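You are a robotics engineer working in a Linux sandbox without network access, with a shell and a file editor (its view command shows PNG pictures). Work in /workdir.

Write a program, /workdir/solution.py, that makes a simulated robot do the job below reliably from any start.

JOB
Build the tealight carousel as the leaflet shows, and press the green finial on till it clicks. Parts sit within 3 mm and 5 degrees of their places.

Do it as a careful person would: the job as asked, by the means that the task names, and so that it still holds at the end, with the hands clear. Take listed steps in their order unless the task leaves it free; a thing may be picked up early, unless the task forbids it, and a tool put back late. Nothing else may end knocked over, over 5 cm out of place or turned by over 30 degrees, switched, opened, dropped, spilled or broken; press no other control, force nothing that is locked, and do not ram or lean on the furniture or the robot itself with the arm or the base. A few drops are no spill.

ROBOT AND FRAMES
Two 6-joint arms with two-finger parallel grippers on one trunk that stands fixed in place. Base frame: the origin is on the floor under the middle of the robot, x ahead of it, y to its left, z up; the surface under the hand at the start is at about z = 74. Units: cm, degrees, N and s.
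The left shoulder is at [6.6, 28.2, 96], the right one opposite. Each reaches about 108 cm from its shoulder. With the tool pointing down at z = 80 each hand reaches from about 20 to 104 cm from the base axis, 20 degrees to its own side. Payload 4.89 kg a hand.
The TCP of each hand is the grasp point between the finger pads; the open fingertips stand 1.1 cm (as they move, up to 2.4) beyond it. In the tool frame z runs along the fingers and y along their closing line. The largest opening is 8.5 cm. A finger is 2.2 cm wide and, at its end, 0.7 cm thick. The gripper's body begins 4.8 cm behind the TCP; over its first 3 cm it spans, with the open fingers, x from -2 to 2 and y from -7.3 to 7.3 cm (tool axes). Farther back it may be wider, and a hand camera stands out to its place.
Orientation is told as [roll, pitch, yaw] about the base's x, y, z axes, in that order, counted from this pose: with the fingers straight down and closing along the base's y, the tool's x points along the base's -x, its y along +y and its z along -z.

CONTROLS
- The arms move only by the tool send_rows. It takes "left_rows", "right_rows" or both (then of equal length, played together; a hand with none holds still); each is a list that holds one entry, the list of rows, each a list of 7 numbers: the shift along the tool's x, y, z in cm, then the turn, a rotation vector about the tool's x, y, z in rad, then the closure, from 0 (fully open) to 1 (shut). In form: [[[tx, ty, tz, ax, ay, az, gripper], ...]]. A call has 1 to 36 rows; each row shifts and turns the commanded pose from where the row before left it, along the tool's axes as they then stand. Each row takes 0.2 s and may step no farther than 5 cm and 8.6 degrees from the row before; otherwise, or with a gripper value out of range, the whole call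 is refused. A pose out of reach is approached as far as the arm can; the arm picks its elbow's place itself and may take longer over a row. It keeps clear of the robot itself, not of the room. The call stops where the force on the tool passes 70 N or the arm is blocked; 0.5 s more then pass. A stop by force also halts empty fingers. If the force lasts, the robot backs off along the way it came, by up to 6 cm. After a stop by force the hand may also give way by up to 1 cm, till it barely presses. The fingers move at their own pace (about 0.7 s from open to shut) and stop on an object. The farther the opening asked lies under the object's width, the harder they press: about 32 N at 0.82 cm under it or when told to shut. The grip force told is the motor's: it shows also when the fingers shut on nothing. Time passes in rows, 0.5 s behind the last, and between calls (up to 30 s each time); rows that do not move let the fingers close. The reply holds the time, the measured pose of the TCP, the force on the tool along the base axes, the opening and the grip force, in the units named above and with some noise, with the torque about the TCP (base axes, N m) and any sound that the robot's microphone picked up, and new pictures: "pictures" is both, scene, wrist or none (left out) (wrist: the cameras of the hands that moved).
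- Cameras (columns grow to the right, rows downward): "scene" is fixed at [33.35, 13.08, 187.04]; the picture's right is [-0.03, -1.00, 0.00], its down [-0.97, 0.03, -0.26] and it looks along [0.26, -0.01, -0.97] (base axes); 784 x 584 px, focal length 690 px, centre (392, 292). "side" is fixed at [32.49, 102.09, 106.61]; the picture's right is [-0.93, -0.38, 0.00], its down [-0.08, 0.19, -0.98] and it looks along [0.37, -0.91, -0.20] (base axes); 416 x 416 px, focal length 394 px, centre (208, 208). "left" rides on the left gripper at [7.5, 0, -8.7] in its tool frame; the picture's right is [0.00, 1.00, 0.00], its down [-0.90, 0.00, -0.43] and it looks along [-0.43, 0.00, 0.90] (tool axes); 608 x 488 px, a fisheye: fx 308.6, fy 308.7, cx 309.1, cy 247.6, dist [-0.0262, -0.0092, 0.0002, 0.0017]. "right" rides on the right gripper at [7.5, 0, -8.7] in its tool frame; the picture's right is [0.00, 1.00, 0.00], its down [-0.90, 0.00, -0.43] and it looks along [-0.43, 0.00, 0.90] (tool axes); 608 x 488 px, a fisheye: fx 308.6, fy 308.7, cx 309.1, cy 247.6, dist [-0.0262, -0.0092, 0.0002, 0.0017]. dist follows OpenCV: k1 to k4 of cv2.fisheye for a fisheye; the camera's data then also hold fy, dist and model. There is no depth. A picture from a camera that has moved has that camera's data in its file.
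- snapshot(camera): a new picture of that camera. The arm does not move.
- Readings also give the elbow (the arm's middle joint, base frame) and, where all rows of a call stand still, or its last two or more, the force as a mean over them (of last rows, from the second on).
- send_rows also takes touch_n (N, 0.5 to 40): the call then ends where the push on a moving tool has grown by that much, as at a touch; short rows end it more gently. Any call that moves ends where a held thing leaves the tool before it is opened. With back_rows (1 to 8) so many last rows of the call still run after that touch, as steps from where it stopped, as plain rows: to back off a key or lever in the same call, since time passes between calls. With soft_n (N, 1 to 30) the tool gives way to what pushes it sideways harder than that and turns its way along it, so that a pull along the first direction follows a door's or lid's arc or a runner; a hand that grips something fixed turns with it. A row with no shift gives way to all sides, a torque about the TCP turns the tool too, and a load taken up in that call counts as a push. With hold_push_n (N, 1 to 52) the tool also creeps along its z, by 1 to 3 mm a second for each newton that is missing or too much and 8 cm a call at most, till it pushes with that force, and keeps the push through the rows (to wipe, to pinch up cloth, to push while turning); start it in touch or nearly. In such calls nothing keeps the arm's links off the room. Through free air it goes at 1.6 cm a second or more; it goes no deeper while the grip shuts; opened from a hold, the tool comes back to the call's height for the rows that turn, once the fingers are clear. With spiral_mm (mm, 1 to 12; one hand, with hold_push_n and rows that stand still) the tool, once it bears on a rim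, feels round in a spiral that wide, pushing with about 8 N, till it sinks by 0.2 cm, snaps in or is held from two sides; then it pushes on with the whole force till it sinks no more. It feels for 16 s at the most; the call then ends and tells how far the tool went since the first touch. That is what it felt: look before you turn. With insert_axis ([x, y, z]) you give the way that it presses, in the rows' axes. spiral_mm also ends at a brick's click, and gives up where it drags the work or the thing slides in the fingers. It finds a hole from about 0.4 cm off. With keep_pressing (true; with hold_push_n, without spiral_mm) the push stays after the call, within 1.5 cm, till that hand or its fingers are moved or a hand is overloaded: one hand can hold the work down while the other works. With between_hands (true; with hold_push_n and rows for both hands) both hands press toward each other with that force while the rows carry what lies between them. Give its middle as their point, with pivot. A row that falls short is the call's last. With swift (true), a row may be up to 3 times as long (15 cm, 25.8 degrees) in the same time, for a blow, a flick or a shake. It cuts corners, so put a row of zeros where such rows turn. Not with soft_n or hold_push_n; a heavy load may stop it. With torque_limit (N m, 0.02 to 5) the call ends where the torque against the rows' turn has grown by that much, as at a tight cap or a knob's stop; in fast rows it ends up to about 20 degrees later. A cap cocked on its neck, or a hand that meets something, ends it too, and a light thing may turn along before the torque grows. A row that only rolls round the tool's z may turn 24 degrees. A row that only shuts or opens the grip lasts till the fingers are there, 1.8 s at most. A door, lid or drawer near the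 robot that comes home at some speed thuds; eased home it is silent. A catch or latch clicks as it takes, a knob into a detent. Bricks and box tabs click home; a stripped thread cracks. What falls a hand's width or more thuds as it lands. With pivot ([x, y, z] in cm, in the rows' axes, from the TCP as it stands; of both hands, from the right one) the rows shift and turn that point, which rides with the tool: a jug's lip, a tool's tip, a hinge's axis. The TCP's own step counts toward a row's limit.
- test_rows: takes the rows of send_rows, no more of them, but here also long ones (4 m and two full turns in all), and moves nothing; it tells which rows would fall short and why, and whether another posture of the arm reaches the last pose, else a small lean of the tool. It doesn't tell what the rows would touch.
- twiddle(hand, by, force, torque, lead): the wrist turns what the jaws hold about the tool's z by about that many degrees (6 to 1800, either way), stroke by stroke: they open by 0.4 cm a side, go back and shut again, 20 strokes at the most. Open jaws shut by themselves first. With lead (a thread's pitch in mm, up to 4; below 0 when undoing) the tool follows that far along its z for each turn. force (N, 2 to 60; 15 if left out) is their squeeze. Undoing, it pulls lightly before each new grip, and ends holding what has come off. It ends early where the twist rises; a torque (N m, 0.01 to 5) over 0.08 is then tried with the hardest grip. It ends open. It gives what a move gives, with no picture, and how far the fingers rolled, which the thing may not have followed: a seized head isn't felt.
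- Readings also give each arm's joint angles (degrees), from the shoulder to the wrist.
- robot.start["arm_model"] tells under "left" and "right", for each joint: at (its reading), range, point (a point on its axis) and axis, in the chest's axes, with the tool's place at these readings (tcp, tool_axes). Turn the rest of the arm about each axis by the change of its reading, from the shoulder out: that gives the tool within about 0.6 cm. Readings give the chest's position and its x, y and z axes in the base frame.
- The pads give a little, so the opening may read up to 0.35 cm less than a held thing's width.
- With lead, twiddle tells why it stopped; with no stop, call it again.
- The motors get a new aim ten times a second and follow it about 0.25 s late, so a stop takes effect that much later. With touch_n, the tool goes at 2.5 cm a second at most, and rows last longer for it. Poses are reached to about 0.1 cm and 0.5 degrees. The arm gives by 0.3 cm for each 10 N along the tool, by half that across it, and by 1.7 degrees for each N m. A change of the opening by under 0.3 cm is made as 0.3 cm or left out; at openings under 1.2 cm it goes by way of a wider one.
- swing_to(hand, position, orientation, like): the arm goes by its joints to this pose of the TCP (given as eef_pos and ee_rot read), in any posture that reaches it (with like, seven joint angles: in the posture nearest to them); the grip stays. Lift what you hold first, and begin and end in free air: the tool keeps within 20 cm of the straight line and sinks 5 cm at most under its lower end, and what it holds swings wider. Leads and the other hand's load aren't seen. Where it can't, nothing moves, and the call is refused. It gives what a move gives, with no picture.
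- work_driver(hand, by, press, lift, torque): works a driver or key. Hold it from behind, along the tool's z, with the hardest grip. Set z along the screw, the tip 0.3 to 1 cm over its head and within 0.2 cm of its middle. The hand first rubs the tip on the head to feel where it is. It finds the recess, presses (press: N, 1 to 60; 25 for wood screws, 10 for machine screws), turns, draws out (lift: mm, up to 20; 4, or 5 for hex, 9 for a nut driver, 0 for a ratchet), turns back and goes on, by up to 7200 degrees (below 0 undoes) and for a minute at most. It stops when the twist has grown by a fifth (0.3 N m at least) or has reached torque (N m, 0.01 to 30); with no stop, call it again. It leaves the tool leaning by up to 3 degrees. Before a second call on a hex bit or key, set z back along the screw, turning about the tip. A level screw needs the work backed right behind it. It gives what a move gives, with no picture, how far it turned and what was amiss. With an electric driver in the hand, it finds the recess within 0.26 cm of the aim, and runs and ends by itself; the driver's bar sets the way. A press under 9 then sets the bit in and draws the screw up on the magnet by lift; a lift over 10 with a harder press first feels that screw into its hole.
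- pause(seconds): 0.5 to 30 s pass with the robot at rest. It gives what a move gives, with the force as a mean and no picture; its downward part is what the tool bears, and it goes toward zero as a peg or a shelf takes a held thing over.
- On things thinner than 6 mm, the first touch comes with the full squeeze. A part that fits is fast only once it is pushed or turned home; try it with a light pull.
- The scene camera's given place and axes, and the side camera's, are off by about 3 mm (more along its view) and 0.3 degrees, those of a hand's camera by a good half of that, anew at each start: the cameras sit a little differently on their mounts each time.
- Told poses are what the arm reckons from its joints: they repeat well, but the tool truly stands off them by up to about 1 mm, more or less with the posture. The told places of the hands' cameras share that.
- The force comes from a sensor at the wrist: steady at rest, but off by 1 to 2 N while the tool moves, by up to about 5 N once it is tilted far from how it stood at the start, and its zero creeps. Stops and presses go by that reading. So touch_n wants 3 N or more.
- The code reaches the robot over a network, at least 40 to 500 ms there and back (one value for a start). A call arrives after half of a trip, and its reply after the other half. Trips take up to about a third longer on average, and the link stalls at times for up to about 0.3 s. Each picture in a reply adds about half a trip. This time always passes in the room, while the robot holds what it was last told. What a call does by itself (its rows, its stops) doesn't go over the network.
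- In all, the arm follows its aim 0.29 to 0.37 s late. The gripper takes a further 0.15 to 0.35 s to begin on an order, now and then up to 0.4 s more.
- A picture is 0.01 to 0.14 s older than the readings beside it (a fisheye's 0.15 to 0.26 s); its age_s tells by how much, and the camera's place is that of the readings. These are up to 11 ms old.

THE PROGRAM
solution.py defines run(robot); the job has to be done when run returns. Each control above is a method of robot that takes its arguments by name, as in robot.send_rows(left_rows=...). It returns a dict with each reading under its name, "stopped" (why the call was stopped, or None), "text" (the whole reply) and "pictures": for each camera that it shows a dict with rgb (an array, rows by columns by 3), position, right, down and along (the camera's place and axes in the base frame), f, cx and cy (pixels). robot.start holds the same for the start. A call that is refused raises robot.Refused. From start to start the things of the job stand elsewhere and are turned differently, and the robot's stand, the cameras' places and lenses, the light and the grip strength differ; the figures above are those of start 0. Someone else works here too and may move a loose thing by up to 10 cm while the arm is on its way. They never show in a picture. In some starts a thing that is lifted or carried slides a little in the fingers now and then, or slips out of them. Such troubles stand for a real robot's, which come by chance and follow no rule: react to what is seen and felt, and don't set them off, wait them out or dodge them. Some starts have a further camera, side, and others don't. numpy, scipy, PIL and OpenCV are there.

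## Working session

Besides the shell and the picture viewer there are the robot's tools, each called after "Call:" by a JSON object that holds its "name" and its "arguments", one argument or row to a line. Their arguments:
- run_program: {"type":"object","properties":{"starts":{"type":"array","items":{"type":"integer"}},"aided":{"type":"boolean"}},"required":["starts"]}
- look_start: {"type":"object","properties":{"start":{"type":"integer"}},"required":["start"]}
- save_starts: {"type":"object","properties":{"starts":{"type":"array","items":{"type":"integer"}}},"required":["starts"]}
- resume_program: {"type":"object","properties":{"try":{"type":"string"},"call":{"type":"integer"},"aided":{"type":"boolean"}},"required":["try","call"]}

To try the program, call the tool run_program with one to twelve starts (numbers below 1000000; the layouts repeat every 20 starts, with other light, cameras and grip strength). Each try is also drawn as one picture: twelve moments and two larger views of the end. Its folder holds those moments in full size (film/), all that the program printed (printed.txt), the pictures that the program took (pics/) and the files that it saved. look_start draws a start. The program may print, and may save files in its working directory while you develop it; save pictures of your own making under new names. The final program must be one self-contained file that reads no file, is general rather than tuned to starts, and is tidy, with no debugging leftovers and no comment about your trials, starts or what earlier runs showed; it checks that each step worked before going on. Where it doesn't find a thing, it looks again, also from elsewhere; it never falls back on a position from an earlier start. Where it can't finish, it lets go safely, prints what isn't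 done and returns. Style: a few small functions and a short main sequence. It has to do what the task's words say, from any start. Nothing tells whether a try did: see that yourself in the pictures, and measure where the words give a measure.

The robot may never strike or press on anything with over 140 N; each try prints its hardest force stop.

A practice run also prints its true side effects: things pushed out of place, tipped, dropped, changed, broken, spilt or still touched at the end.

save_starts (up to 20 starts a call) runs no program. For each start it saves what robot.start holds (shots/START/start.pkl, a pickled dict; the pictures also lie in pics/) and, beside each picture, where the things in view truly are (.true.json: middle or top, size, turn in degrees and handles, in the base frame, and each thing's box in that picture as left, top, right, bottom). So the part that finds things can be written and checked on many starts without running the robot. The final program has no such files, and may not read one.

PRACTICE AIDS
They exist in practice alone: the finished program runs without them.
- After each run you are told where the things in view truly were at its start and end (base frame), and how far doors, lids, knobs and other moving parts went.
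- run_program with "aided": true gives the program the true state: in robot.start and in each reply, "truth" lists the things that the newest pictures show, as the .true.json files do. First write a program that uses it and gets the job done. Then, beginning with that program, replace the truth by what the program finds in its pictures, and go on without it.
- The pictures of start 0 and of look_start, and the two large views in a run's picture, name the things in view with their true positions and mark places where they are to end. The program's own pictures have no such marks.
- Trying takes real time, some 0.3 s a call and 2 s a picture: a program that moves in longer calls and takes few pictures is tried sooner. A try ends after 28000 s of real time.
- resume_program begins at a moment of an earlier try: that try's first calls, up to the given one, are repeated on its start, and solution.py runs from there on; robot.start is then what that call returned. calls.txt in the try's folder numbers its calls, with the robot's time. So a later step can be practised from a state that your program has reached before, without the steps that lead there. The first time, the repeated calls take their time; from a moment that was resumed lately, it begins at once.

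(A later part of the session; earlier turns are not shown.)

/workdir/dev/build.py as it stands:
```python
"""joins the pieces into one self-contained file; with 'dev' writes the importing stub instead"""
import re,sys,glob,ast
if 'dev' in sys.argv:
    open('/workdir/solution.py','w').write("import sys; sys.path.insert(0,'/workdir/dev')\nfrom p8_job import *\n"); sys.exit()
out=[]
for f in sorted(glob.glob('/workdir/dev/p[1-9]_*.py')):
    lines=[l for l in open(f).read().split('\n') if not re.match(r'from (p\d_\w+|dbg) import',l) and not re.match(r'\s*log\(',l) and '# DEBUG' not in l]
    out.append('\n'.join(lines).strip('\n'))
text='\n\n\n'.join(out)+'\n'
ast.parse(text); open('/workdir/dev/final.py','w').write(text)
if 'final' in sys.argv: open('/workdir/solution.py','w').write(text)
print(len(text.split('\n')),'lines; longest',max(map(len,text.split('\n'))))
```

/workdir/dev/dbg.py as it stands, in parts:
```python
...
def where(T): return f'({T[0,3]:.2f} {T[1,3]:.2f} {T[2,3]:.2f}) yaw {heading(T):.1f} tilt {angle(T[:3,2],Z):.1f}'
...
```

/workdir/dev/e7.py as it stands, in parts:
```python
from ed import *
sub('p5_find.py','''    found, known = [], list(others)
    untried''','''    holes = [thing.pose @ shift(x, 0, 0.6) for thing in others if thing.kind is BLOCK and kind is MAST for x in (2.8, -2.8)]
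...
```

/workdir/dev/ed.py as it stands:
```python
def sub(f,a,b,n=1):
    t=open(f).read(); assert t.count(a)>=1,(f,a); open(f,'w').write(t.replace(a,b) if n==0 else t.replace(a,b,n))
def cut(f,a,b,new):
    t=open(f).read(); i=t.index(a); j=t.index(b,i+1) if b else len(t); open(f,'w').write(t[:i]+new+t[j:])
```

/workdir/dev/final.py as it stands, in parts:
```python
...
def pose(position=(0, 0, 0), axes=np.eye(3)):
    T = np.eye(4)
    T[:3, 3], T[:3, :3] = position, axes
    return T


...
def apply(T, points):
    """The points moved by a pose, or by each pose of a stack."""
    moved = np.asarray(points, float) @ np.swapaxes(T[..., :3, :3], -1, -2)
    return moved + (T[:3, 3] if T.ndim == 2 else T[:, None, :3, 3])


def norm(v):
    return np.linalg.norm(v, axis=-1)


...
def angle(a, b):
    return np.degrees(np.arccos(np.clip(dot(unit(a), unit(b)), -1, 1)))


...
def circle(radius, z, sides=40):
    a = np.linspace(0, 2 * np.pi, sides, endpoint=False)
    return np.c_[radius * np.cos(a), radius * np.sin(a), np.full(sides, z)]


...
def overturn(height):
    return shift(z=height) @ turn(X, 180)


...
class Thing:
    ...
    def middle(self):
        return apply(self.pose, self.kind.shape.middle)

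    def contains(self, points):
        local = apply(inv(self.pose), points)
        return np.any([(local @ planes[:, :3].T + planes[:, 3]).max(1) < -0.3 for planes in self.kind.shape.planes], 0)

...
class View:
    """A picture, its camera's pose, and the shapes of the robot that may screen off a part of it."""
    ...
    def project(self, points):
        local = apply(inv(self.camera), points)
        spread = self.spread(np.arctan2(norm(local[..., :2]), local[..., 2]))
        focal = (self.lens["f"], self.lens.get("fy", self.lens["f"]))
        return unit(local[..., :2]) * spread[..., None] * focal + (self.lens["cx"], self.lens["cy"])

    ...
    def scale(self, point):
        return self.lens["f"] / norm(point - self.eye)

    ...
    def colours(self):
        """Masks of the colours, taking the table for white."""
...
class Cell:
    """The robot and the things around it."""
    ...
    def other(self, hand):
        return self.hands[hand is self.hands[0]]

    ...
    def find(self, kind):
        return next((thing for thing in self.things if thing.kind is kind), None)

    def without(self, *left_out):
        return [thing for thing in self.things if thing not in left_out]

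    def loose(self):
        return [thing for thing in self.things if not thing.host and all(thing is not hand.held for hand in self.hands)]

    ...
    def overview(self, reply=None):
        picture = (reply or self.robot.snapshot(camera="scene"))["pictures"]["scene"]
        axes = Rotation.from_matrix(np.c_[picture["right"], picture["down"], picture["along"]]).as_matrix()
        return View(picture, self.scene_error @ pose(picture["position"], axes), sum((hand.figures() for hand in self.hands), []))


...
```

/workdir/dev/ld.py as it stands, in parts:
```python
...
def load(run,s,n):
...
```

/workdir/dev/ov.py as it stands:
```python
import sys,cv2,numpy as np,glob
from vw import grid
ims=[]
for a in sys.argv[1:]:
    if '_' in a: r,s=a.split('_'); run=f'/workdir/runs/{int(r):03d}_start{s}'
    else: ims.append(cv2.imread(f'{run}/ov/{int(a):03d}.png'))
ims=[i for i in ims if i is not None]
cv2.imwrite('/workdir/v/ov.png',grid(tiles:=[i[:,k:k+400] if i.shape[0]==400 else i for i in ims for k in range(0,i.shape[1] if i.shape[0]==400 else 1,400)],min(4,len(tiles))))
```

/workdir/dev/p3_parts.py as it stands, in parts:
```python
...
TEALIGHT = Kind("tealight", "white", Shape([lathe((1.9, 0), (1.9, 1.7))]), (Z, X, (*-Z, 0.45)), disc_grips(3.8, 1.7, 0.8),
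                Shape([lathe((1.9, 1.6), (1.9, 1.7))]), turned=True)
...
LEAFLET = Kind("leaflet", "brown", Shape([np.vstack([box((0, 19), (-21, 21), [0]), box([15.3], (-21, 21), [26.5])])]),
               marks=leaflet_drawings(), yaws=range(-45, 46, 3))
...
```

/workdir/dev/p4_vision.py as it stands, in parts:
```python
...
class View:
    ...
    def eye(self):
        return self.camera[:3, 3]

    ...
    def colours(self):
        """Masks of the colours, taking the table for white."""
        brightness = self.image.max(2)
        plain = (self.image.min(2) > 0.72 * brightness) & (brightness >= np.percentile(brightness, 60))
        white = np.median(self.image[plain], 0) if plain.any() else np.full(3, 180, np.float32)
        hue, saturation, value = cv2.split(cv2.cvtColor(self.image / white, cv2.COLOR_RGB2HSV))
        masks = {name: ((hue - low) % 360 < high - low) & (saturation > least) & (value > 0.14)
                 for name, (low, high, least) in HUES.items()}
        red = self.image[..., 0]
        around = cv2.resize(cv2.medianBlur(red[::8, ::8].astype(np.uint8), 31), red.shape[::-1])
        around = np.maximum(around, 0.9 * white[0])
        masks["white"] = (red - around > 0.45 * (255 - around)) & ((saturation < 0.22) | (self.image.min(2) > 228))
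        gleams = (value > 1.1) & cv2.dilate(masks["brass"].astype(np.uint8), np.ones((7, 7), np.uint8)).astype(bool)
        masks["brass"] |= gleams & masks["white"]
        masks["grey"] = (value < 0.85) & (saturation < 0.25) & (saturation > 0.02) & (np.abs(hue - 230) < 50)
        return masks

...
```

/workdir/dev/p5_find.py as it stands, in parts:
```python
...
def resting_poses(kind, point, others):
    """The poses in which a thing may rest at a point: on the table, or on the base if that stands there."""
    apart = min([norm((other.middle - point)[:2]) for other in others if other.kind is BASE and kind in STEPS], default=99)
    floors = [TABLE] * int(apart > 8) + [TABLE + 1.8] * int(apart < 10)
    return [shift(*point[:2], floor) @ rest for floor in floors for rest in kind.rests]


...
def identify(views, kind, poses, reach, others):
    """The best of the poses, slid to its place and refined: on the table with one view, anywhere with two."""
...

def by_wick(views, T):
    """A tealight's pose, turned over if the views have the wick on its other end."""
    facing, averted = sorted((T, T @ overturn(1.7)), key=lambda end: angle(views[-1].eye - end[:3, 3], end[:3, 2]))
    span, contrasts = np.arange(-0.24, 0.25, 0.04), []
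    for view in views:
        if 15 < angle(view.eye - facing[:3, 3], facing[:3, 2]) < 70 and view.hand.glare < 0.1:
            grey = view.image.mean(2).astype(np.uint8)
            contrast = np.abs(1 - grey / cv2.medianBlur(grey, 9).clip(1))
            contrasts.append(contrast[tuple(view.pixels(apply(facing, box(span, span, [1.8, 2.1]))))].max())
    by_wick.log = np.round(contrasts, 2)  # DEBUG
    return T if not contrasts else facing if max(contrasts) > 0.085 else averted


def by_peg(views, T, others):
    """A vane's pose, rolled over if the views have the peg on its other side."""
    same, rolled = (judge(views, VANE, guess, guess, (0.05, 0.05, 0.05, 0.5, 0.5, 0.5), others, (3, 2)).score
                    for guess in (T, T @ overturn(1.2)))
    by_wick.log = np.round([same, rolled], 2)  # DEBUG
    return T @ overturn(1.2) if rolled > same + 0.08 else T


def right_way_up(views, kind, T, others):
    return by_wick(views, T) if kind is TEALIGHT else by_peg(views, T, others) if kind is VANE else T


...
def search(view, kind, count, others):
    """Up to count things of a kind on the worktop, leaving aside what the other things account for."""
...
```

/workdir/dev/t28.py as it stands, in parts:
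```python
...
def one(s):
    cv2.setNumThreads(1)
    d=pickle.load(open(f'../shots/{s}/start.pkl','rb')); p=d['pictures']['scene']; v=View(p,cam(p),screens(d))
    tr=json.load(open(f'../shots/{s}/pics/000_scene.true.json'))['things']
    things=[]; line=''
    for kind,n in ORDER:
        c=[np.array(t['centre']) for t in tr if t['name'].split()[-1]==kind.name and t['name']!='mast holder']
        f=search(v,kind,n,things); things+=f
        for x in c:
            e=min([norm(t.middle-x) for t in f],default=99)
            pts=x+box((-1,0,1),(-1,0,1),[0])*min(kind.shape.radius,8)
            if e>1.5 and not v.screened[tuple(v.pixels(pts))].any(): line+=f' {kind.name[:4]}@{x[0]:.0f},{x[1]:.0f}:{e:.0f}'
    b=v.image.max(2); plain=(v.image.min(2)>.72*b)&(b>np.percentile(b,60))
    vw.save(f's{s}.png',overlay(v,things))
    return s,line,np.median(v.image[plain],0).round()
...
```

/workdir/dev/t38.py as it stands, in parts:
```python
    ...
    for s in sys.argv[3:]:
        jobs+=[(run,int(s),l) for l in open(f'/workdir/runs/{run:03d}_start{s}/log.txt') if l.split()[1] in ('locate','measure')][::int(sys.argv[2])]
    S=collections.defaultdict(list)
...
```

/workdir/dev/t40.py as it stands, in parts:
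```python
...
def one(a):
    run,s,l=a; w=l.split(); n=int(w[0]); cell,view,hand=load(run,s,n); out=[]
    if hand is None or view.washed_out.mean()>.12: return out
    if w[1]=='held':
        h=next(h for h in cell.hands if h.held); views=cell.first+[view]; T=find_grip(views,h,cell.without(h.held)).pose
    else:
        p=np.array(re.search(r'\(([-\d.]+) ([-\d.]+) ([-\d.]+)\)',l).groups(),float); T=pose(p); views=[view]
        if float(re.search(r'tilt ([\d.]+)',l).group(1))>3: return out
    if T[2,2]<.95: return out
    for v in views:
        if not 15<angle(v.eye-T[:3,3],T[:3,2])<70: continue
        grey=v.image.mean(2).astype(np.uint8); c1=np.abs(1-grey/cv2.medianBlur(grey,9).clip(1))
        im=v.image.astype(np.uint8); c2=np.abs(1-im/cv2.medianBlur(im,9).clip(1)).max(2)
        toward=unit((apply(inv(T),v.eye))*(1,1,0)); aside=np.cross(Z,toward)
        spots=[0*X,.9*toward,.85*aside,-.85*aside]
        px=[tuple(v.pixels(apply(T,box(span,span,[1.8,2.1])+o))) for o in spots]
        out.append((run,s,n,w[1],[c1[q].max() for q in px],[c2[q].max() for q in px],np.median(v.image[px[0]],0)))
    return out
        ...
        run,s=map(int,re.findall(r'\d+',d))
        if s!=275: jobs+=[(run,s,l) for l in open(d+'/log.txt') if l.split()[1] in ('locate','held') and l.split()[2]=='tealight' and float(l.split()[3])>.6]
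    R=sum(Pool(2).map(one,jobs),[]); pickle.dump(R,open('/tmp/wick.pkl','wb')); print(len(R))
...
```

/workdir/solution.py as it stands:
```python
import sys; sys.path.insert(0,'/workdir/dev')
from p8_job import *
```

```bash
cd /workdir/runs; for f in 01[4678]_*/log.txt 02[0-7]_*/log.txt; do grep -H -B1 " wick " $f | grep -v "^--" | paste - - | awk -v f=$f '{print}' ; done | sed -E 's/_start/_/g; s/\/log.txt//g' | python3 -c "
import sys,re
for l in sys.stdin:
    m=re.search(r'wick .*?\[(.*?)\]',l)
    if not m or '_275' in l: continue
    v=[float(x) for x in re.findall(r'\d\.\d*',m.group(1))]
    if v and max(v)<.105: print(re.sub(r'\s+',' ',l)[:60],'...',l.split('wick')[1].strip()[:40])
"
```

```text
016_13-131 tumbled tealight 0.62 (54.79 -50.43 74.40) yaw 11 ... (array([0.01, 0.01], dtype=float32), np.
016_13-279 second tealight 0.61 (53.47 -48.73 75.87) yaw 142 ... (array([0.01], dtype=float32), np.float6
016_13-323 second tealight 0.61 (54.60 -50.57 74.00) yaw 2.1 ... (array([0.01, 0.03], dtype=float32), np.
017_16-60 tumbled tealight 0.77 (68.72 1.29 76.37) yaw 1.1 t ... (array([0.02, 0.01]), np.float64(-1.0))
017_16-66 held tealight 0.73 d 0.07 0.00 -0.07 | -0.7 -2.7 - ... [0.09] -0.3
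017_17-342 locate tealight 0.90 (44.08 -19.98 74.02) yaw -2. ... (array([0.1]), np.float64(1.0))
017_17-370 locate tealight 0.84 (43.97 -20.00 73.86) yaw 1.1 ... (array([0.08]), np.float64(-1.0))
017_17-376 held tealight 0.77 d 0.13 0.02 -0.26 | 0.8 0.1 0. ... [0.01] 0.4
017_17-430 locate tealight 0.84 (44.04 23.82 73.87) yaw 2.9  ... (array([0.04]), np.float64(-1.0))
017_17-436 held tealight 0.72 d -0.04 -0.00 -0.18 | -0.1 0.3 ... [0.03] 0.4
017_17-476 locate tealight 0.83 (43.97 -19.97 73.86) yaw 0.8 ... (array([0.09]), np.float64(1.0))
017_17-633 locate tealight 0.83 (43.94 -19.92 73.87) yaw -1. ... (array([0.1]), np.float64(1.0))
017_17-654 locate tealight 0.86 (43.99 -19.88 73.86) yaw -2. ... (array([0.07]), np.float64(-1.0))
017_17-660 held tealight 0.87 d 0.03 0.01 -0.23 | 0.7 0.0 -0 ... [0.01] 0.4
017_2-484 locate tealight 0.92 (55.15 -27.95 74.13) yaw 2.0  ... (array([0.1]), np.float64(1.0))
017_2-530 locate tealight 0.88 (55.02 -27.91 73.95) yaw -4.0 ... (array([0.02]), np.float64(-1.0))
017_2-536 held tealight 0.75 d -0.07 -0.01 0.11 | 0.1 -0.7 - ... [0.06] 0.4
018_29-33 locate tealight 0.90 (62.28 30.58 74.14) yaw -2.0  ... (array([0.09]), np.float64(1.0))
027_45-43 locate tealight 0.91 (42.12 33.17 74.18) yaw -1.7  ... [0.08] -1.0
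027_45-69 locate tealight 0.86 (73.05 27.41 74.12) yaw -1.7  ... [0.09] 1.0
027_51-55 held tealight 0.74 d 0.14 -0.00 0.11 | 0.0 -1.9 0. ... [0.09] 1.0
```

```bash
cd /workdir/dev; python ov.py 17_17 342 370 430 654 17_2 484 530 17_16 60
```

```text
(no output)
```

View /workdir/v/ov.png

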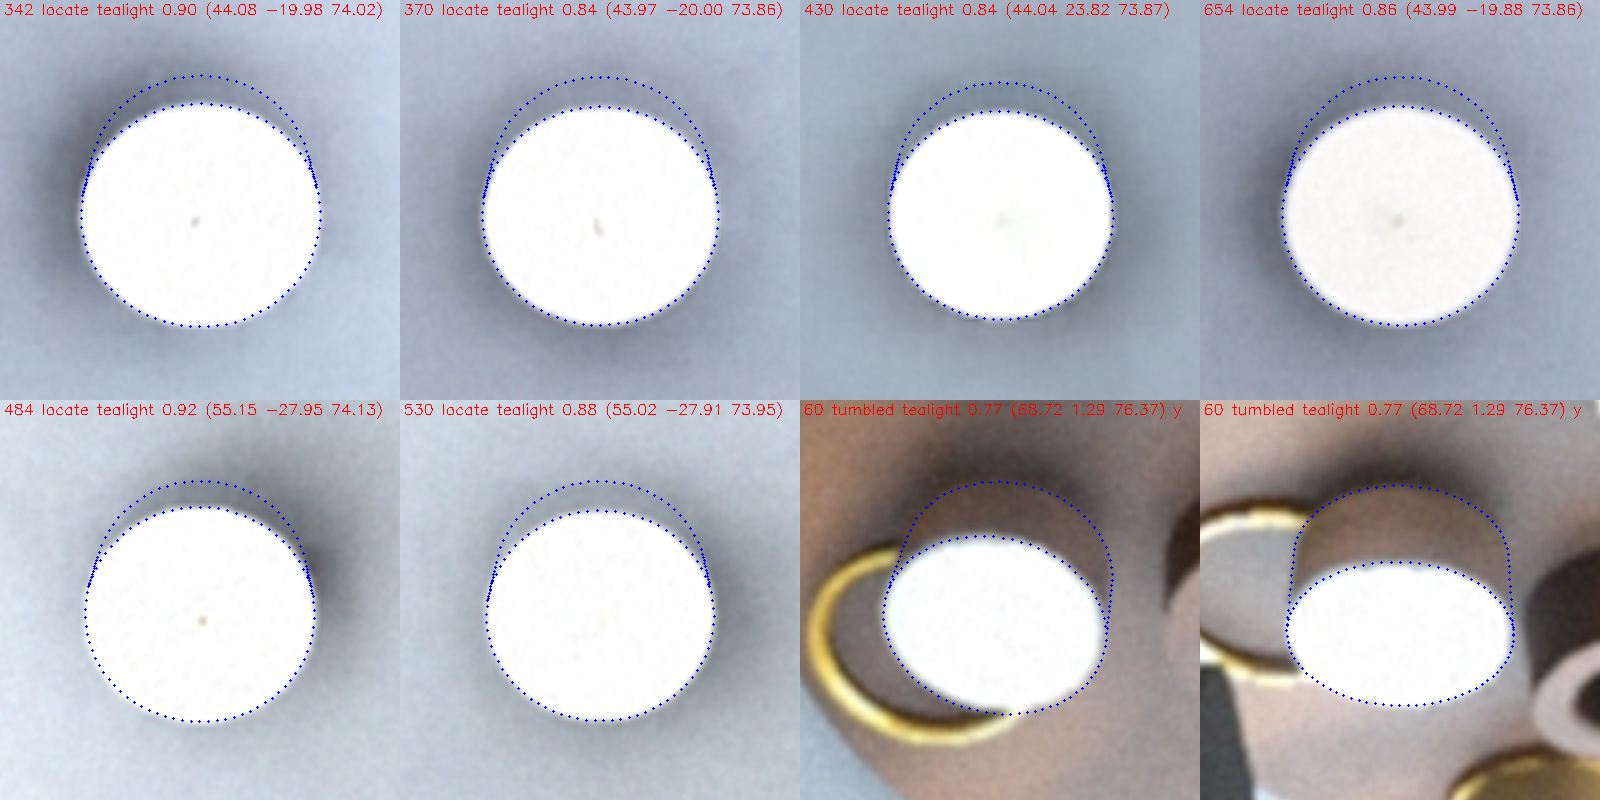

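```bash
cd /workdir/dev
cat > /tmp/e.py <<'EOF'
import sys; sys.path.insert(0,'/workdir/dev')
from ed import *
f='p5_find.py'
cut(f,'def by_wick','def by_peg','''def by_wick(views, T, others):
    """A tealight's pose, with the wick on the right end. Glaring wax may hide the wick, but it cannot lie flat on it."""
    facing, averted = sorted((T, T @ overturn(1.7)), key=lambda end: angle(views[-1].eye - end[:3, 3], end[:3, 2]))
    span, patches = np.arange(-0.24, 0.25, 0.04), []
    for view in views:
        if 15 < angle(view.eye - facing[:3, 3], facing[:3, 2]) < 70 and view.hand.glare < 0.1:
            pixels = tuple(view.pixels(apply(facing, box(span, span, [1.8, 2.1]))))
            patches.append([view.image[pixels], cv2.medianBlur(view.image.astype(np.uint8), 9)[pixels]])
    by_wick.log = [round(float(np.abs(a / b.clip(1) - 1).max()), 2) for a, b in patches]  # DEBUG
    if not patches:
        return T
    (middle, wax), tip = np.concatenate(patches, 1), apply(averted, [2.3 * Z])
    flat = tip[0, 2] < TABLE - 0.3 or any(other.contains(tip)[0] for other in others)
    return facing if np.abs(middle / wax.clip(1) - 1).max() > 0.055 or flat and wax.min() > 240 else averted


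''')
sub(f,'by_wick(views, T) if','by_wick(views, T, others) if')
f='p4_vision.py'
sub(f,'''        masks["white"] = (red - around > 0.45 * (255 - around)) & ((saturation < 0.22) | (self.image.min(2) > 228))
''','''        pale = np.where(self.image > 240, np.inf, self.image / white).min(2) > 0.78 * value
        masks["white"] = (red - around > 0.45 * (255 - around)) & (pale | (self.image.min(2) > 228))
''')
EOF
python /tmp/e.py
cat > /tmp/t.py <<'EOF'
import sys,re; sys.path.insert(0,'/workdir/dev')
from ld import *
for run,s,n in [(17,17,342),(17,17,370),(17,17,430),(17,17,654),(17,2,530),(17,16,60),(27,45,43),(27,49,5),(27,49,14),(27,49,30)]:
    cell,view,hand=load(run,s,n); l=[l for l in open(f'/workdir/runs/{run:03d}_start{s}/log.txt') if l.startswith(f'{n} ')][0]
    p=np.array(re.search(r'\(([-\d.]+) ([-\d.]+) ([-\d.]+)\)',l).groups(),float)
    th=min((t for t in cell.loose() if t.kind is TEALIGHT),key=lambda t:norm(t.pose[:3,3]-p)); others=cell.without(th,cell.find(LEAFLET))
    fit=identify([view],TEALIGHT,resting_poses(TEALIGHT,p,others),3,others)
    T=by_wick(cell.first+[view],fit.pose,others); print(run,s,n,round(fit.score,2),fit.pose[:3,3],round(fit.pose[2,2],2),by_wick.log,'->',round(T[2,2],2))
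EOF
python /tmp/t.py; OMP_NUM_THREADS=1 python t28.py 200 299 2>&1 | tail -15
```

```text
17 17 342 0.9 [ 44.08 -19.98  74.02] 1.0 [0.11] -> 1.0
17 17 370 0.85 [ 43.97 -20.    73.85] 1.0 [0.1] -> 1.0
17 17 430 0.84 [44.04 23.82 73.87] 1.0 [0.05] -> 1.0
17 17 654 0.86 [ 43.99 -19.88  73.86] 1.0 [0.08] -> 1.0
17 2 530 0.88 [ 55.02 -27.91  73.95] 1.0 [0.03] -> 1.0
17 16 60 0.73 [69.11  0.92 75.93] 1.0 [0.02, 0.01] -> 1.0
27 45 43 0.91 [42.12 33.17 74.18] 1.0 [0.1] -> 1.0
27 49 5 0.67 [61.19 12.13 73.99] 1.0 [0.28] -> 1.0
27 49 14 0.09 [56.63 22.01 75.87] 0.01 [] -> 0.01
27 49 30 0.9 [62.32 30.61 74.06] 1.0 [0.32] -> 1.0
214 [173. 183. 195.]  hold@67,-14:2
219 [163. 169. 178.]  fini@48,-5:99
226 [165. 190. 208.]  teal@50,36:2
237 [177. 179. 183.]  fini@46,-4:99
244 [183. 195. 206.]  teal@74,45:14
268 [181. 188. 198.]  fini@49,12:2
269 [186. 203. 214.]  spin@74,24:99
100 [138. 145. 151.] [214. 236. 253.] 0.7932692 0.9836956
```

```bash
cd /workdir/dev
cat > /tmp/t.py <<'EOF'
import sys,re; sys.path.insert(0,'/workdir/dev')
from ld import *
ims=[]
for n in (5,14,15):
    cell,view,hand=load(27,49,n); im=view.lens['rgb'].copy(); m=view.colours['white']; ims.append(np.vstack([im,np.dstack([m*255]*3).astype(np.uint8)]))
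    b=view.image.max(2); plain=(view.image.min(2)>.72*b)&(b>=np.percentile(b,60)); print(plain.mean(),np.median(view.image[plain],0),np.median(view.image.reshape(-1,3),0))
cv2.imwrite('/workdir/v/m.png',cv2.resize(np.hstack(ims)[...,::-1],None,fx=.6,fy=.6))
EOF
python /tmp/t.py; cp t28.py bak7/; cd bak7; cp ../ld.py ../vw.py . ; sed -i 's#\.\./shots#/workdir/shots#' t28.py; for s in 226 244; do OMP_NUM_THREADS=1 python t28.py $s $s 2>&1 | head -1; done
```

```text
0.021772540983606557 [227.78 253.95 254.06] [147.56 181.73 209.92]
0.024940681622088005 [218.87 254.08 254.27] [146.87 184.84 216.09]
0.11970516069887835 [188.75 238.71 254.44] [157.06 198.23 230.01]
Traceback (most recent call last):
Traceback (most recent call last):
```

View /workdir/v/m.png

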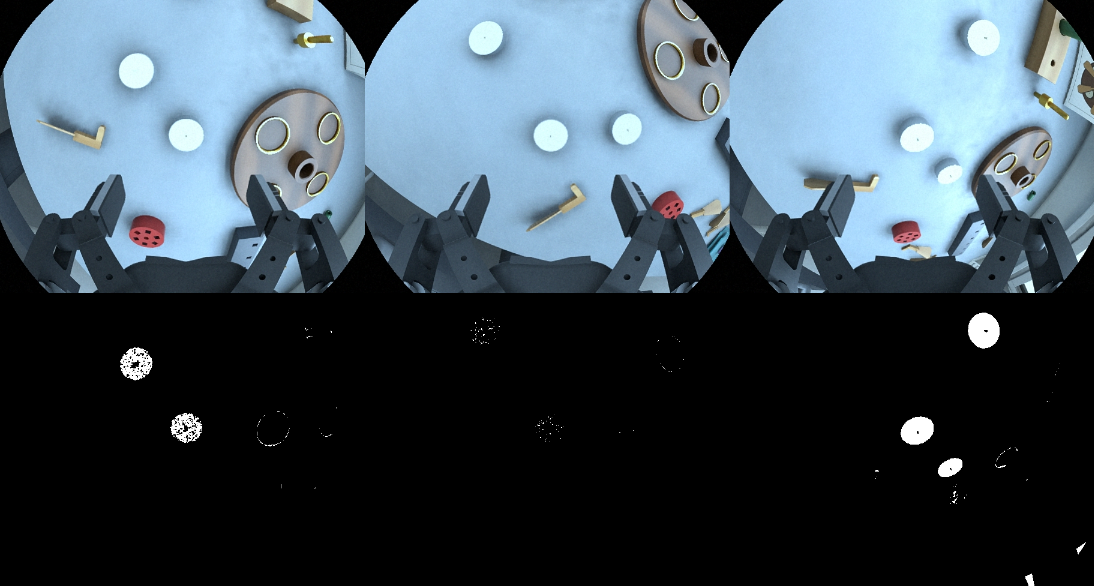

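```bash
cd /workdir/dev
cat > t41.py <<'EOF'
import pickle,glob,numpy as np,cv2,collections
R=collections.defaultdict(list)
for f in sorted(glob.glob('../shots/*/start.pkl')):
    d=pickle.load(open(f,'rb'))
    for k,p in d['pictures'].items():
        if k=='side': continue
        im=p['rgb'].astype(np.float32); im=im[60:300,150:450] if k!='scene' else im[100:400,200:600]
        b=im.max(2); t=np.median(im[b>=np.percentile(b,50)],0); R[k!='scene'].append((*np.log(t[[0,2]]/t[1]),f.split('/')[2],k,t))
for f in sorted(glob.glob('../runs/02[4-7]_*')):
    seen=set()
    for g in sorted(glob.glob(f+'/ov/*.pkl'))[:200:3]:
        d=pickle.load(open(g,'rb'))
        if d['hand'] and not any(h[6] is not None for h in d['hands']):
            im=d['lens']['rgb'].astype(np.float32)[30:300,100:500]; b=im.max(2); t=np.median(im[b>=np.percentile(b,50)],0)
            if t[2]>t[0]: R['run'].append((*np.log(t[[0,2]]/t[1]),f[8:],d['hand'],t))
for k,v in R.items():
    A=np.array([r[:2] for r in v]); print(k,len(v),'R/G',np.exp(np.percentile(A[:,0],[0,5,50,95,100])).round(2),'B/G',np.exp(np.percentile(A[:,1],[0,5,50,95,100])).round(2),'R/B',np.exp(np.percentile(A[:,0]-A[:,1],[0,5,50,95,100])).round(2))
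EOF
python t41.py
```

```text
False 120 R/G [0.86 0.91 0.94 0.98 1.01] B/G [1.02 1.03 1.06 1.09 1.16] R/B [0.78 0.83 0.88 0.95 0.98]
True 240 R/G [0.85 0.9  0.94 0.98 1.04] B/G [1.   1.03 1.07 1.1  1.14] R/B [0.77 0.82 0.88 0.95 1.02]
run 721 R/G [0.78 0.87 0.94 0.99 1.02] B/G [0.99 1.02 1.06 1.12 1.17] R/B [0.67 0.78 0.89 0.97 1.  ]
```

```bash
cd /workdir/dev
cat > /tmp/e.py <<'EOF'
import sys; sys.path.insert(0,'/workdir/dev')
from ed import *
f='p4_vision.py'
sub(f,'''        """Masks of the colours, taking the table for white."""
        brightness = self.image.max(2)
        plain = (self.image.min(2) > 0.72 * brightness) & (brightness >= np.percentile(brightness, 60))
''','''        """Masks of the colours, taking the bluish grey table for white."""
        brightness, balanced = self.image.max(2), self.image / (0.85, 0.92, 1.0)
        plain = (balanced.min(2) > 0.7 * balanced.max(2)) & (brightness >= np.percentile(brightness, 60))
''')
EOF
python /tmp/e.py; OMP_NUM_THREADS=1 python t38.py 27 1 49 45 | cut -c1-200;  OMP_NUM_THREADS=1 python t28.py 200 299 2>&1 | tail -15
```

```text
locate base left 2 old [0.73 0.75 0.82] new [0.91 0.91 0.92] moved []
locate finial left 2 old [0.93 0.93 0.94] new [0.94 0.94 0.94] moved []
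locate finial right 1 old [0.95 0.95 0.95] new [0.95 0.95 0.95] moved []
locate hub left 2 old [0.92 0.92 0.94] new [0.91 0.91 0.93] moved []
locate mast left 2 old [0.72 0.72 0.74] new [0.71 0.71 0.72] moved []
locate spindle left 2 old [0.88 0.88 0.9 ] new [0.91 0.92 0.93] moved []
locate tealight left 12 old [0.06 0.28 0.87] new [0.24 0.85 0.89] moved []
locate vane left 7 old [0.38 0.59 0.8 ] new [0.88 0.89 0.91] moved []
locate vane right 9 old [0.82 0.88 0.91] new [0.82 0.87 0.91] moved []
measure base left 50 old [0.73 0.78 0.84] new [0.75 0.82 0.89] moved []
measure base right 13 old [0.68 0.73 0.88] new [0.68 0.74 0.87] moved []
measure finial left 1 old [0.98 0.98 0.98] new [0.98 0.98 0.98] moved []
measure finial right 4 old [0.91 0.92 0.94] new [0.89 0.91 0.94] moved [(45, 289, np.float64(0.21))]
measure hub left 23 old [0.87 0.9  0.95] new [0.85 0.9  0.97] moved []
measure hub right 9 old [0.88 0.89 0.95] new [0.88 0.9  0.94] moved []
measure mast left 8 old [0.71 0.73 0.8 ] new [0.72 0.73 0.82] moved [(49, 81, np.float64(0.16))]
measure spindle left 6 old [0.77 0.79 0.88] new [0.74 0.77 0.88] moved []
measure tealight left 27 old [0.61 0.63 0.86] new [0.61 0.65 0.89] moved []
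measure tealight right 5 old [0.65 0.69 0.87] new [0.65 0.72 0.87] moved []
measure vane left 18 old [0.63 0.67 0.84] new [0.52 0.8  0.88] moved []
measure vane right 26 old [0.74 0.81 0.88] new [0.65 0.83 0.88] moved []
226 [165. 190. 208.]  teal@50,36:2
237 [177. 179. 183.]  fini@46,-4:99
244 [183. 195. 206.]  teal@74,45:14
268 [181. 188. 198.]  fini@49,12:2
269 [186. 203. 214.]  spin@74,24:99
100 [138. 145. 151.] [214. 236. 253.] 0.7932692 0.9836956
```

```bash
cd /workdir/dev
cat > /tmp/t.py <<'EOF'
import sys,pickle; sys.path.insert(0,'/workdir/dev')
from p7_plan import *
ims=[]
for s,p in [(226,(50,36)),(237,(46,-4)),(244,(74,45)),(268,(49,12)),(269,(74,24))]:
    d=pickle.load(open(f'/workdir/shots/{s}/start.pkl','rb')); pic=d['pictures']['scene']
    v=View(pic,pose(pic['position'],np.c_[pic['right'],pic['down'],pic['along']]),[]); c=v.project(np.array([*p,75.]))
    im=cv2.warpAffine(pic['rgb'],np.c_[2.5*np.eye(2),150-2.5*c],(300,300)); cv2.circle(im,(150,150),30,(255,0,0),1); ims.append(im)
cv2.imwrite('/workdir/v/m.png',np.hstack(ims)[...,::-1])
EOF
python /tmp/t.py
```

```text
(no output)
```

View /workdir/v/m.png

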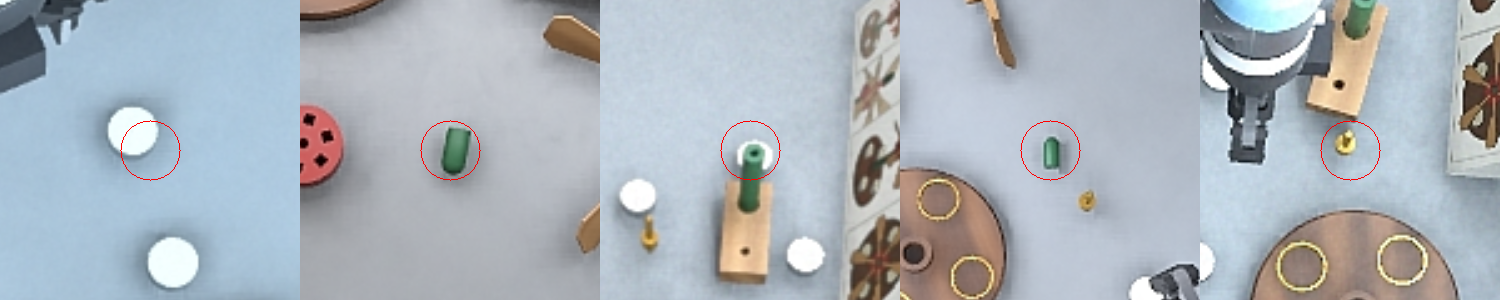

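```bash
cd /workdir/dev; cat t28.py
cat > /tmp/t.py <<'EOF'
import sys,pickle; sys.path.insert(0,'/workdir/dev')
import p5_find
from p7_plan import *
np.set_printoptions(precision=2,suppress=True)
ims=[]
for s,p,kind in [(237,(46,-4),FINIAL),(268,(49,12),FINIAL),(269,(74,24),SPINDLE)]:
    d=pickle.load(open(f'/workdir/shots/{s}/start.pkl','rb'))
    class R: start=d
    cell=Cell(R); v=cell.overview(d); c=v.project(np.array([*p,75.]))
    M=np.c_[5*np.eye(2),150-5*c]
    ims.append(np.vstack([cv2.warpAffine(x,M,(300,300),flags=0) for x in (v.lens['rgb'],np.dstack([np.uint8(v.colours[kind.colour])*255]*3))]))
    things=[]
    for k,n in STOCK.items():
        if k is kind: break
        things+=search(v,k,n,things)
    print(s,[(t.kind.name[:4],t.middle.round()) for t in things if norm(t.middle[:2]-p)<10])
    f=identify([v],kind,resting_poses(kind,np.array([*p,75.]),things),1.5,things); print(f.score,f.pose[:3,3],f.pose[2,2],v.scale(f.pose[:3,3]))
cv2.imwrite('/workdir/v/m.png',np.hstack(ims)[...,::-1])
EOF
python /tmp/t.py
```

```text
"""scene search on saved starts; only misses of things that are not screened, and phantoms"""
from tv import *
from multiprocessing import Pool
def one(s):
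    cv2.setNumThreads(1)
    d=pickle.load(open(f'../shots/{s}/start.pkl','rb')); p=d['pictures']['scene']; v=View(p,cam(p),screens(d))
    tr=json.load(open(f'../shots/{s}/pics/000_scene.true.json'))['things']
    things=[]; line=''
    for kind,n in ORDER:
        c=[np.array(t['centre']) for t in tr if t['name'].split()[-1]==kind.name and t['name']!='mast holder']
        f=search(v,kind,n,things); things+=f
        for x in c:
            e=min([norm(t.middle-x) for t in f],default=99)
            pts=x+box((-1,0,1),(-1,0,1),[0])*min(kind.shape.radius,8)
            if e>1.5 and not v.screened[tuple(v.pixels(pts))].any(): line+=f' {kind.name[:4]}@{x[0]:.0f},{x[1]:.0f}:{e:.0f}'
    b=v.image.max(2); plain=(v.image.min(2)>.72*b)&(b>np.percentile(b,60))
    vw.save(f's{s}.png',overlay(v,things))
    return s,line,np.median(v.image[plain],0).round()
if __name__=='__main__':
    a=list(map(int,sys.argv[1:])); S=[s for x,y in zip(a[::2],a[1::2]) for s in range(x,y+1)]
    R=Pool(4).map(one,S)
    for s,l,w in R:
        if l: print(s,w,l)
    W=np.array([w for _,_,w in R]); print(len(R),W.min(0),W.max(0),(W[:,0]/W[:,2]).min(),(W[:,0]/W[:,2]).max())
237 [('mast', array([45., -4., 80.]))]
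0.334884163696789 [44.75 -3.8  74.  ] 0.9999994724752871 5.288867397172715
268 []
0.8160894039395207 [49.35 12.95 74.  ] 0.9999706512303006 3.5599516287128967
269 [('bloc', array([72., 30., 75.]))]
0.6450106360998592 [73.36 24.2  74.  ] 0.99996888465578 4.194571516490997
```

View /workdir/v/m.png

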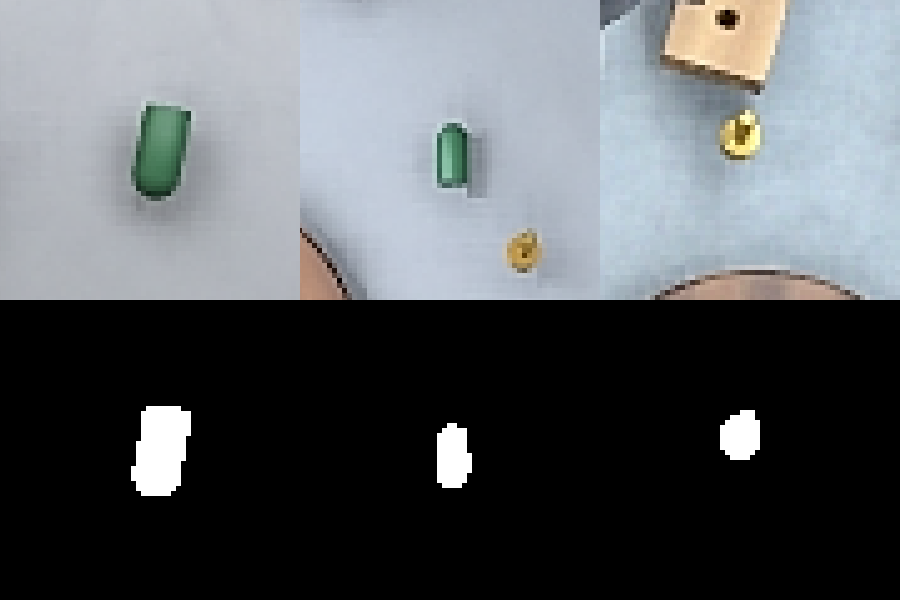

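```bash
cd /workdir/dev; python build.py; awk 'length>120{print FILENAME":"FNR": "length}' p?_*.py | wc -l; grep -n ".\{121,\}" p?_*.py | grep -v "log(\|DEBUG" | cut -c1-175; python -m pyflakes final.py 2>&1 | head; python build.py dev
```

```text
1763 lines; longest 137
48
p3_parts.py:31:    return [Grip(pinch(centre + back * side, flip * across, -apply(turn(across, tilt), side), width), width, cost, False)
p3_parts.py:102:BASE = Kind("base", "brown", Shape([lathe((9.8, 0), (9.8, 1.5), (9.5, 1.8), sides=64), lathe((1.9, 1.8), (1.9, 4)), *RIMS.solids],
p3_parts.py:103:                                   [circle(1.2, 4)] + [apply(ring, circle(2.07, 0.5)) for ring in RINGS], pitch=0.3), turned=True)
p3_parts.py:104:TEALIGHT = Kind("tealight", "white", Shape([lathe((1.9, 0), (1.9, 1.7))]), (Z, X, (*-Z, 0.45)), disc_grips(3.8, 1.7, 0.8),
p4_vision.py:45:        offset, angles = (pixel - np.array([self.lens["cx"], self.lens["cy"]])) / self.lens["f"], np.linspace(0, 1.4, 200)
p4_vision.py:66:                    cv2.fillPoly(mask, [np.clip(self.contour(apply(T, solid)), -3000, 3000).round().astype(np.int32)], 1)
p4_vision.py:139:        """For evenly spread pixels at which a thing should show, whether they have its colour, unless too bright to tell."""
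p5_find.py:12:    apart = min([norm((other.middle - point)[:2]) for other in others if other.kind is BASE and kind in STEPS], default=99)
p5_find.py:43:                       if len(points) and norm(other.middle - points[0]) < other.kind.shape.radius + 2 * kind.shape.radius)
p5_find.py:71:    guesses = [T @ turn(Z, yaw) for _, T in guesses for yaw in range(0, SYMMETRY.get(kind, 1) if T[2, 2] > 0.9 else 1, 8)]
p5_find.py:74:    return best(Fit(0.7 * score + 0.3 * match(views[0], evidence[0], kind.marks, [T])[0].score - 0.08 * (T[2, 2] < -0.5), T)
p5_find.py:88:                inner, outer = (cv2.remap(view.image, np.float32(pixels + normals * way), None, cv2.INTER_LINEAR) for way in (1.5, -1.5))
p5_find.py:91:    return best(judge(views, kind, T, pose(apply(T, kind.shape.middle)), FLAT, others, (3, 2, 2)) for _, T in distinct(kind, fits, 4))
p5_find.py:102:    slides = [frame @ shift(x, 0, z) @ turn(Y, tilt) @ inv(frame) @ expected for x, z, tilt in box(steps, steps, range(-36, 37, 6))]
p5_find.py:109:    """A tealight's pose, with the wick on the right end. Glaring wax may hide the wick, but it cannot lie flat on it."""
p5_find.py:138:    shape = Shape([apply(inv(hub.pose) @ vane.pose, solid) for vane in vanes for solid in VANE.shape.solids[::2]], pitch=0.3)
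p5_find.py:176:    points, votes = box(around[0] + span, around[1] + span, np.arange(TABLE + 0.6, max(around[2], TABLE + 4) + 2, 0.3)), 0
p5_find.py:185:    holes = [thing.pose @ shift(x, 0, 0.6) for thing in others if thing.kind is BLOCK and kind is MAST for x in (2.8, -2.8)]
p5_find.py:186:    standing = [judge([view], kind, T, T, (0.4, 0.4, 0.04, 0.5, 0.5, 1), others, (3, 2, 1.5), 0.5) for T in holes * count]
p5_find.py:205:        fresh = fit.score > 0.45 and view.draw([(kind.shape, fit.pose)])[labels > 0].sum() > 0.1 * stats[blob, cv2.CC_STAT_AREA]
p6_hand.py:16:    return [(shape, tool) for shape in gripper(round(max(gap, 0), 1))] + [(BALLS[radius], pose(at)) for radius, at in balls]
p6_hand.py:64:            if self.held and ("left the tool" in self.reply["text"] or self.gap < max(self.opening, 0) + 0.07 < gap - 0.07):
p6_hand.py:108:            fit = refine([view], open_pads(), self.tool, view.camera, (0.2, 0.2, 0.3, 0.1, 0.1, 0.1), (), (12, 8, 5, 3, 2, 2))
p6_hand.py:171:            if norm(offset[:3, 3]) < 0.45 and angle(offset[:3, 2], Z) < 5.5 and (part.kind.turned or abs(heading(offset)) < 8):
p6_hand.py:183:        return View(picture, self.scene_error @ pose(picture["position"], axes), sum((hand.figures() for hand in self.hands), []))
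p7_plan.py:17:        self.tree, self.floor, self.base = cKDTree(points, leafsize=64, compact_nodes=False, balanced_tree=False), floor, base
p7_plan.py:21:        return np.minimum(self.tree.query(points, distance_upper_bound=limit)[0], points[..., 2] - self.floor - 1.8 * on_base)
p7_plan.py:120:    options = np.array(list(itertools.product(cell.wall - np.array([57, 49, 41]), (-20, -10, 0, 10, 20), (83, 88, 96, 104), (0, -25))))
p7_plan.py:124:    sides = [(hand, grip, poses[:, None] @ backed(grip.tool, 0, HOVER)) for hand, grip in ((giver, first), (cell.other(giver), second))]
p7_plan.py:128:        room = min(clearance(around, ways[index], grip.width + grip.spare, hand.side).min() for hand, grip, ways in sides)
p7_plan.py:162:    level = turn(Z, np.degrees(np.arctan2(part.pose[2, 1], part.pose[2, 0])) * kind.turned * (abs(part.pose[2, 2]) < 0.97))
p7_plan.py:168:    costs += np.where([hand is cell.hands[0] for hand, _, _ in options], *[strain(hand, ways) + 3 * hand.glare for hand in cell.hands])
p7_plan.py:182:            cost = penalty + crowding(room) + crowding(clearance(around, ways[index], grip.width + spare, hand.side).min())
p7_plan.py:194:    rests = np.array([rest @ spin for rest in rests[::3] for spin in kind.spins if (rest @ spin @ grip.tool)[2, 2] < -0.45]
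p7_plan.py:220:        costs += 2 * thing.kind.shape.hides(apply(inv(thing.pose), point + eyes), apply(inv(thing.pose), point + Z), grow)
p7_plan.py:241:        return Plan(costs[index] + crowding(clearance(around, ways[number, :2], 0, hand.side).min()), hand, None, tools[number])
p7_plan.py:252:    speeds = np.minimum(1, 0.4 * np.minimum(np.arange(1, int(progress[-1]) + 4), np.arange(int(progress[-1]) + 3, 0, -1)))
p7_plan.py:272:            vias.append([behind, joints_near(shift(z=lift) @ tool, behind, behind - lift * np.array([0, 1, 0, 1, 0, 0]))])
p7_plan.py:283:    for number, tools in enumerate(itertools.chain(retrace, (rows_along(hand.side, way) for way in detours(hand, goal)))):
p8_job.py:39:    return [Z] if thing.kind not in (MAST, TEALIGHT) else circle(1, 1.8, 12) if abs(axis[2]) > 0.5 else [Z + axis, Z - axis]
p8_job.py:44:    kind, others = thing.kind, [other for other in cell.things if not other.stands_on(thing) and other.kind is not LEAFLET]
p8_job.py:45:    views, poses = try_look(cell, thing.middle, distance, sights_of(thing), others), resting_poses(kind, thing.middle, others)
p8_job.py:142:        return best(judge([view], kind, T, pose(T[:3, 3]), (sideways, sideways, height, tilt, tilt, spin), others) for T in poses)
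p8_job.py:213:    if not (hand.feel(goal, 0.4) or norm(hand.tool[:3, 3] - goal[:3, 3]) < 0.3) or not hand.squeeze(part.kind, grip.width):
p8_job.py:460:    undone = [f"{STOCK[kind] - len(cell.built(kind))} x {kind.name}" for kind in STEPS if len(cell.built(kind)) < STOCK[kind]]
python3.13: No module named pyflakes
```

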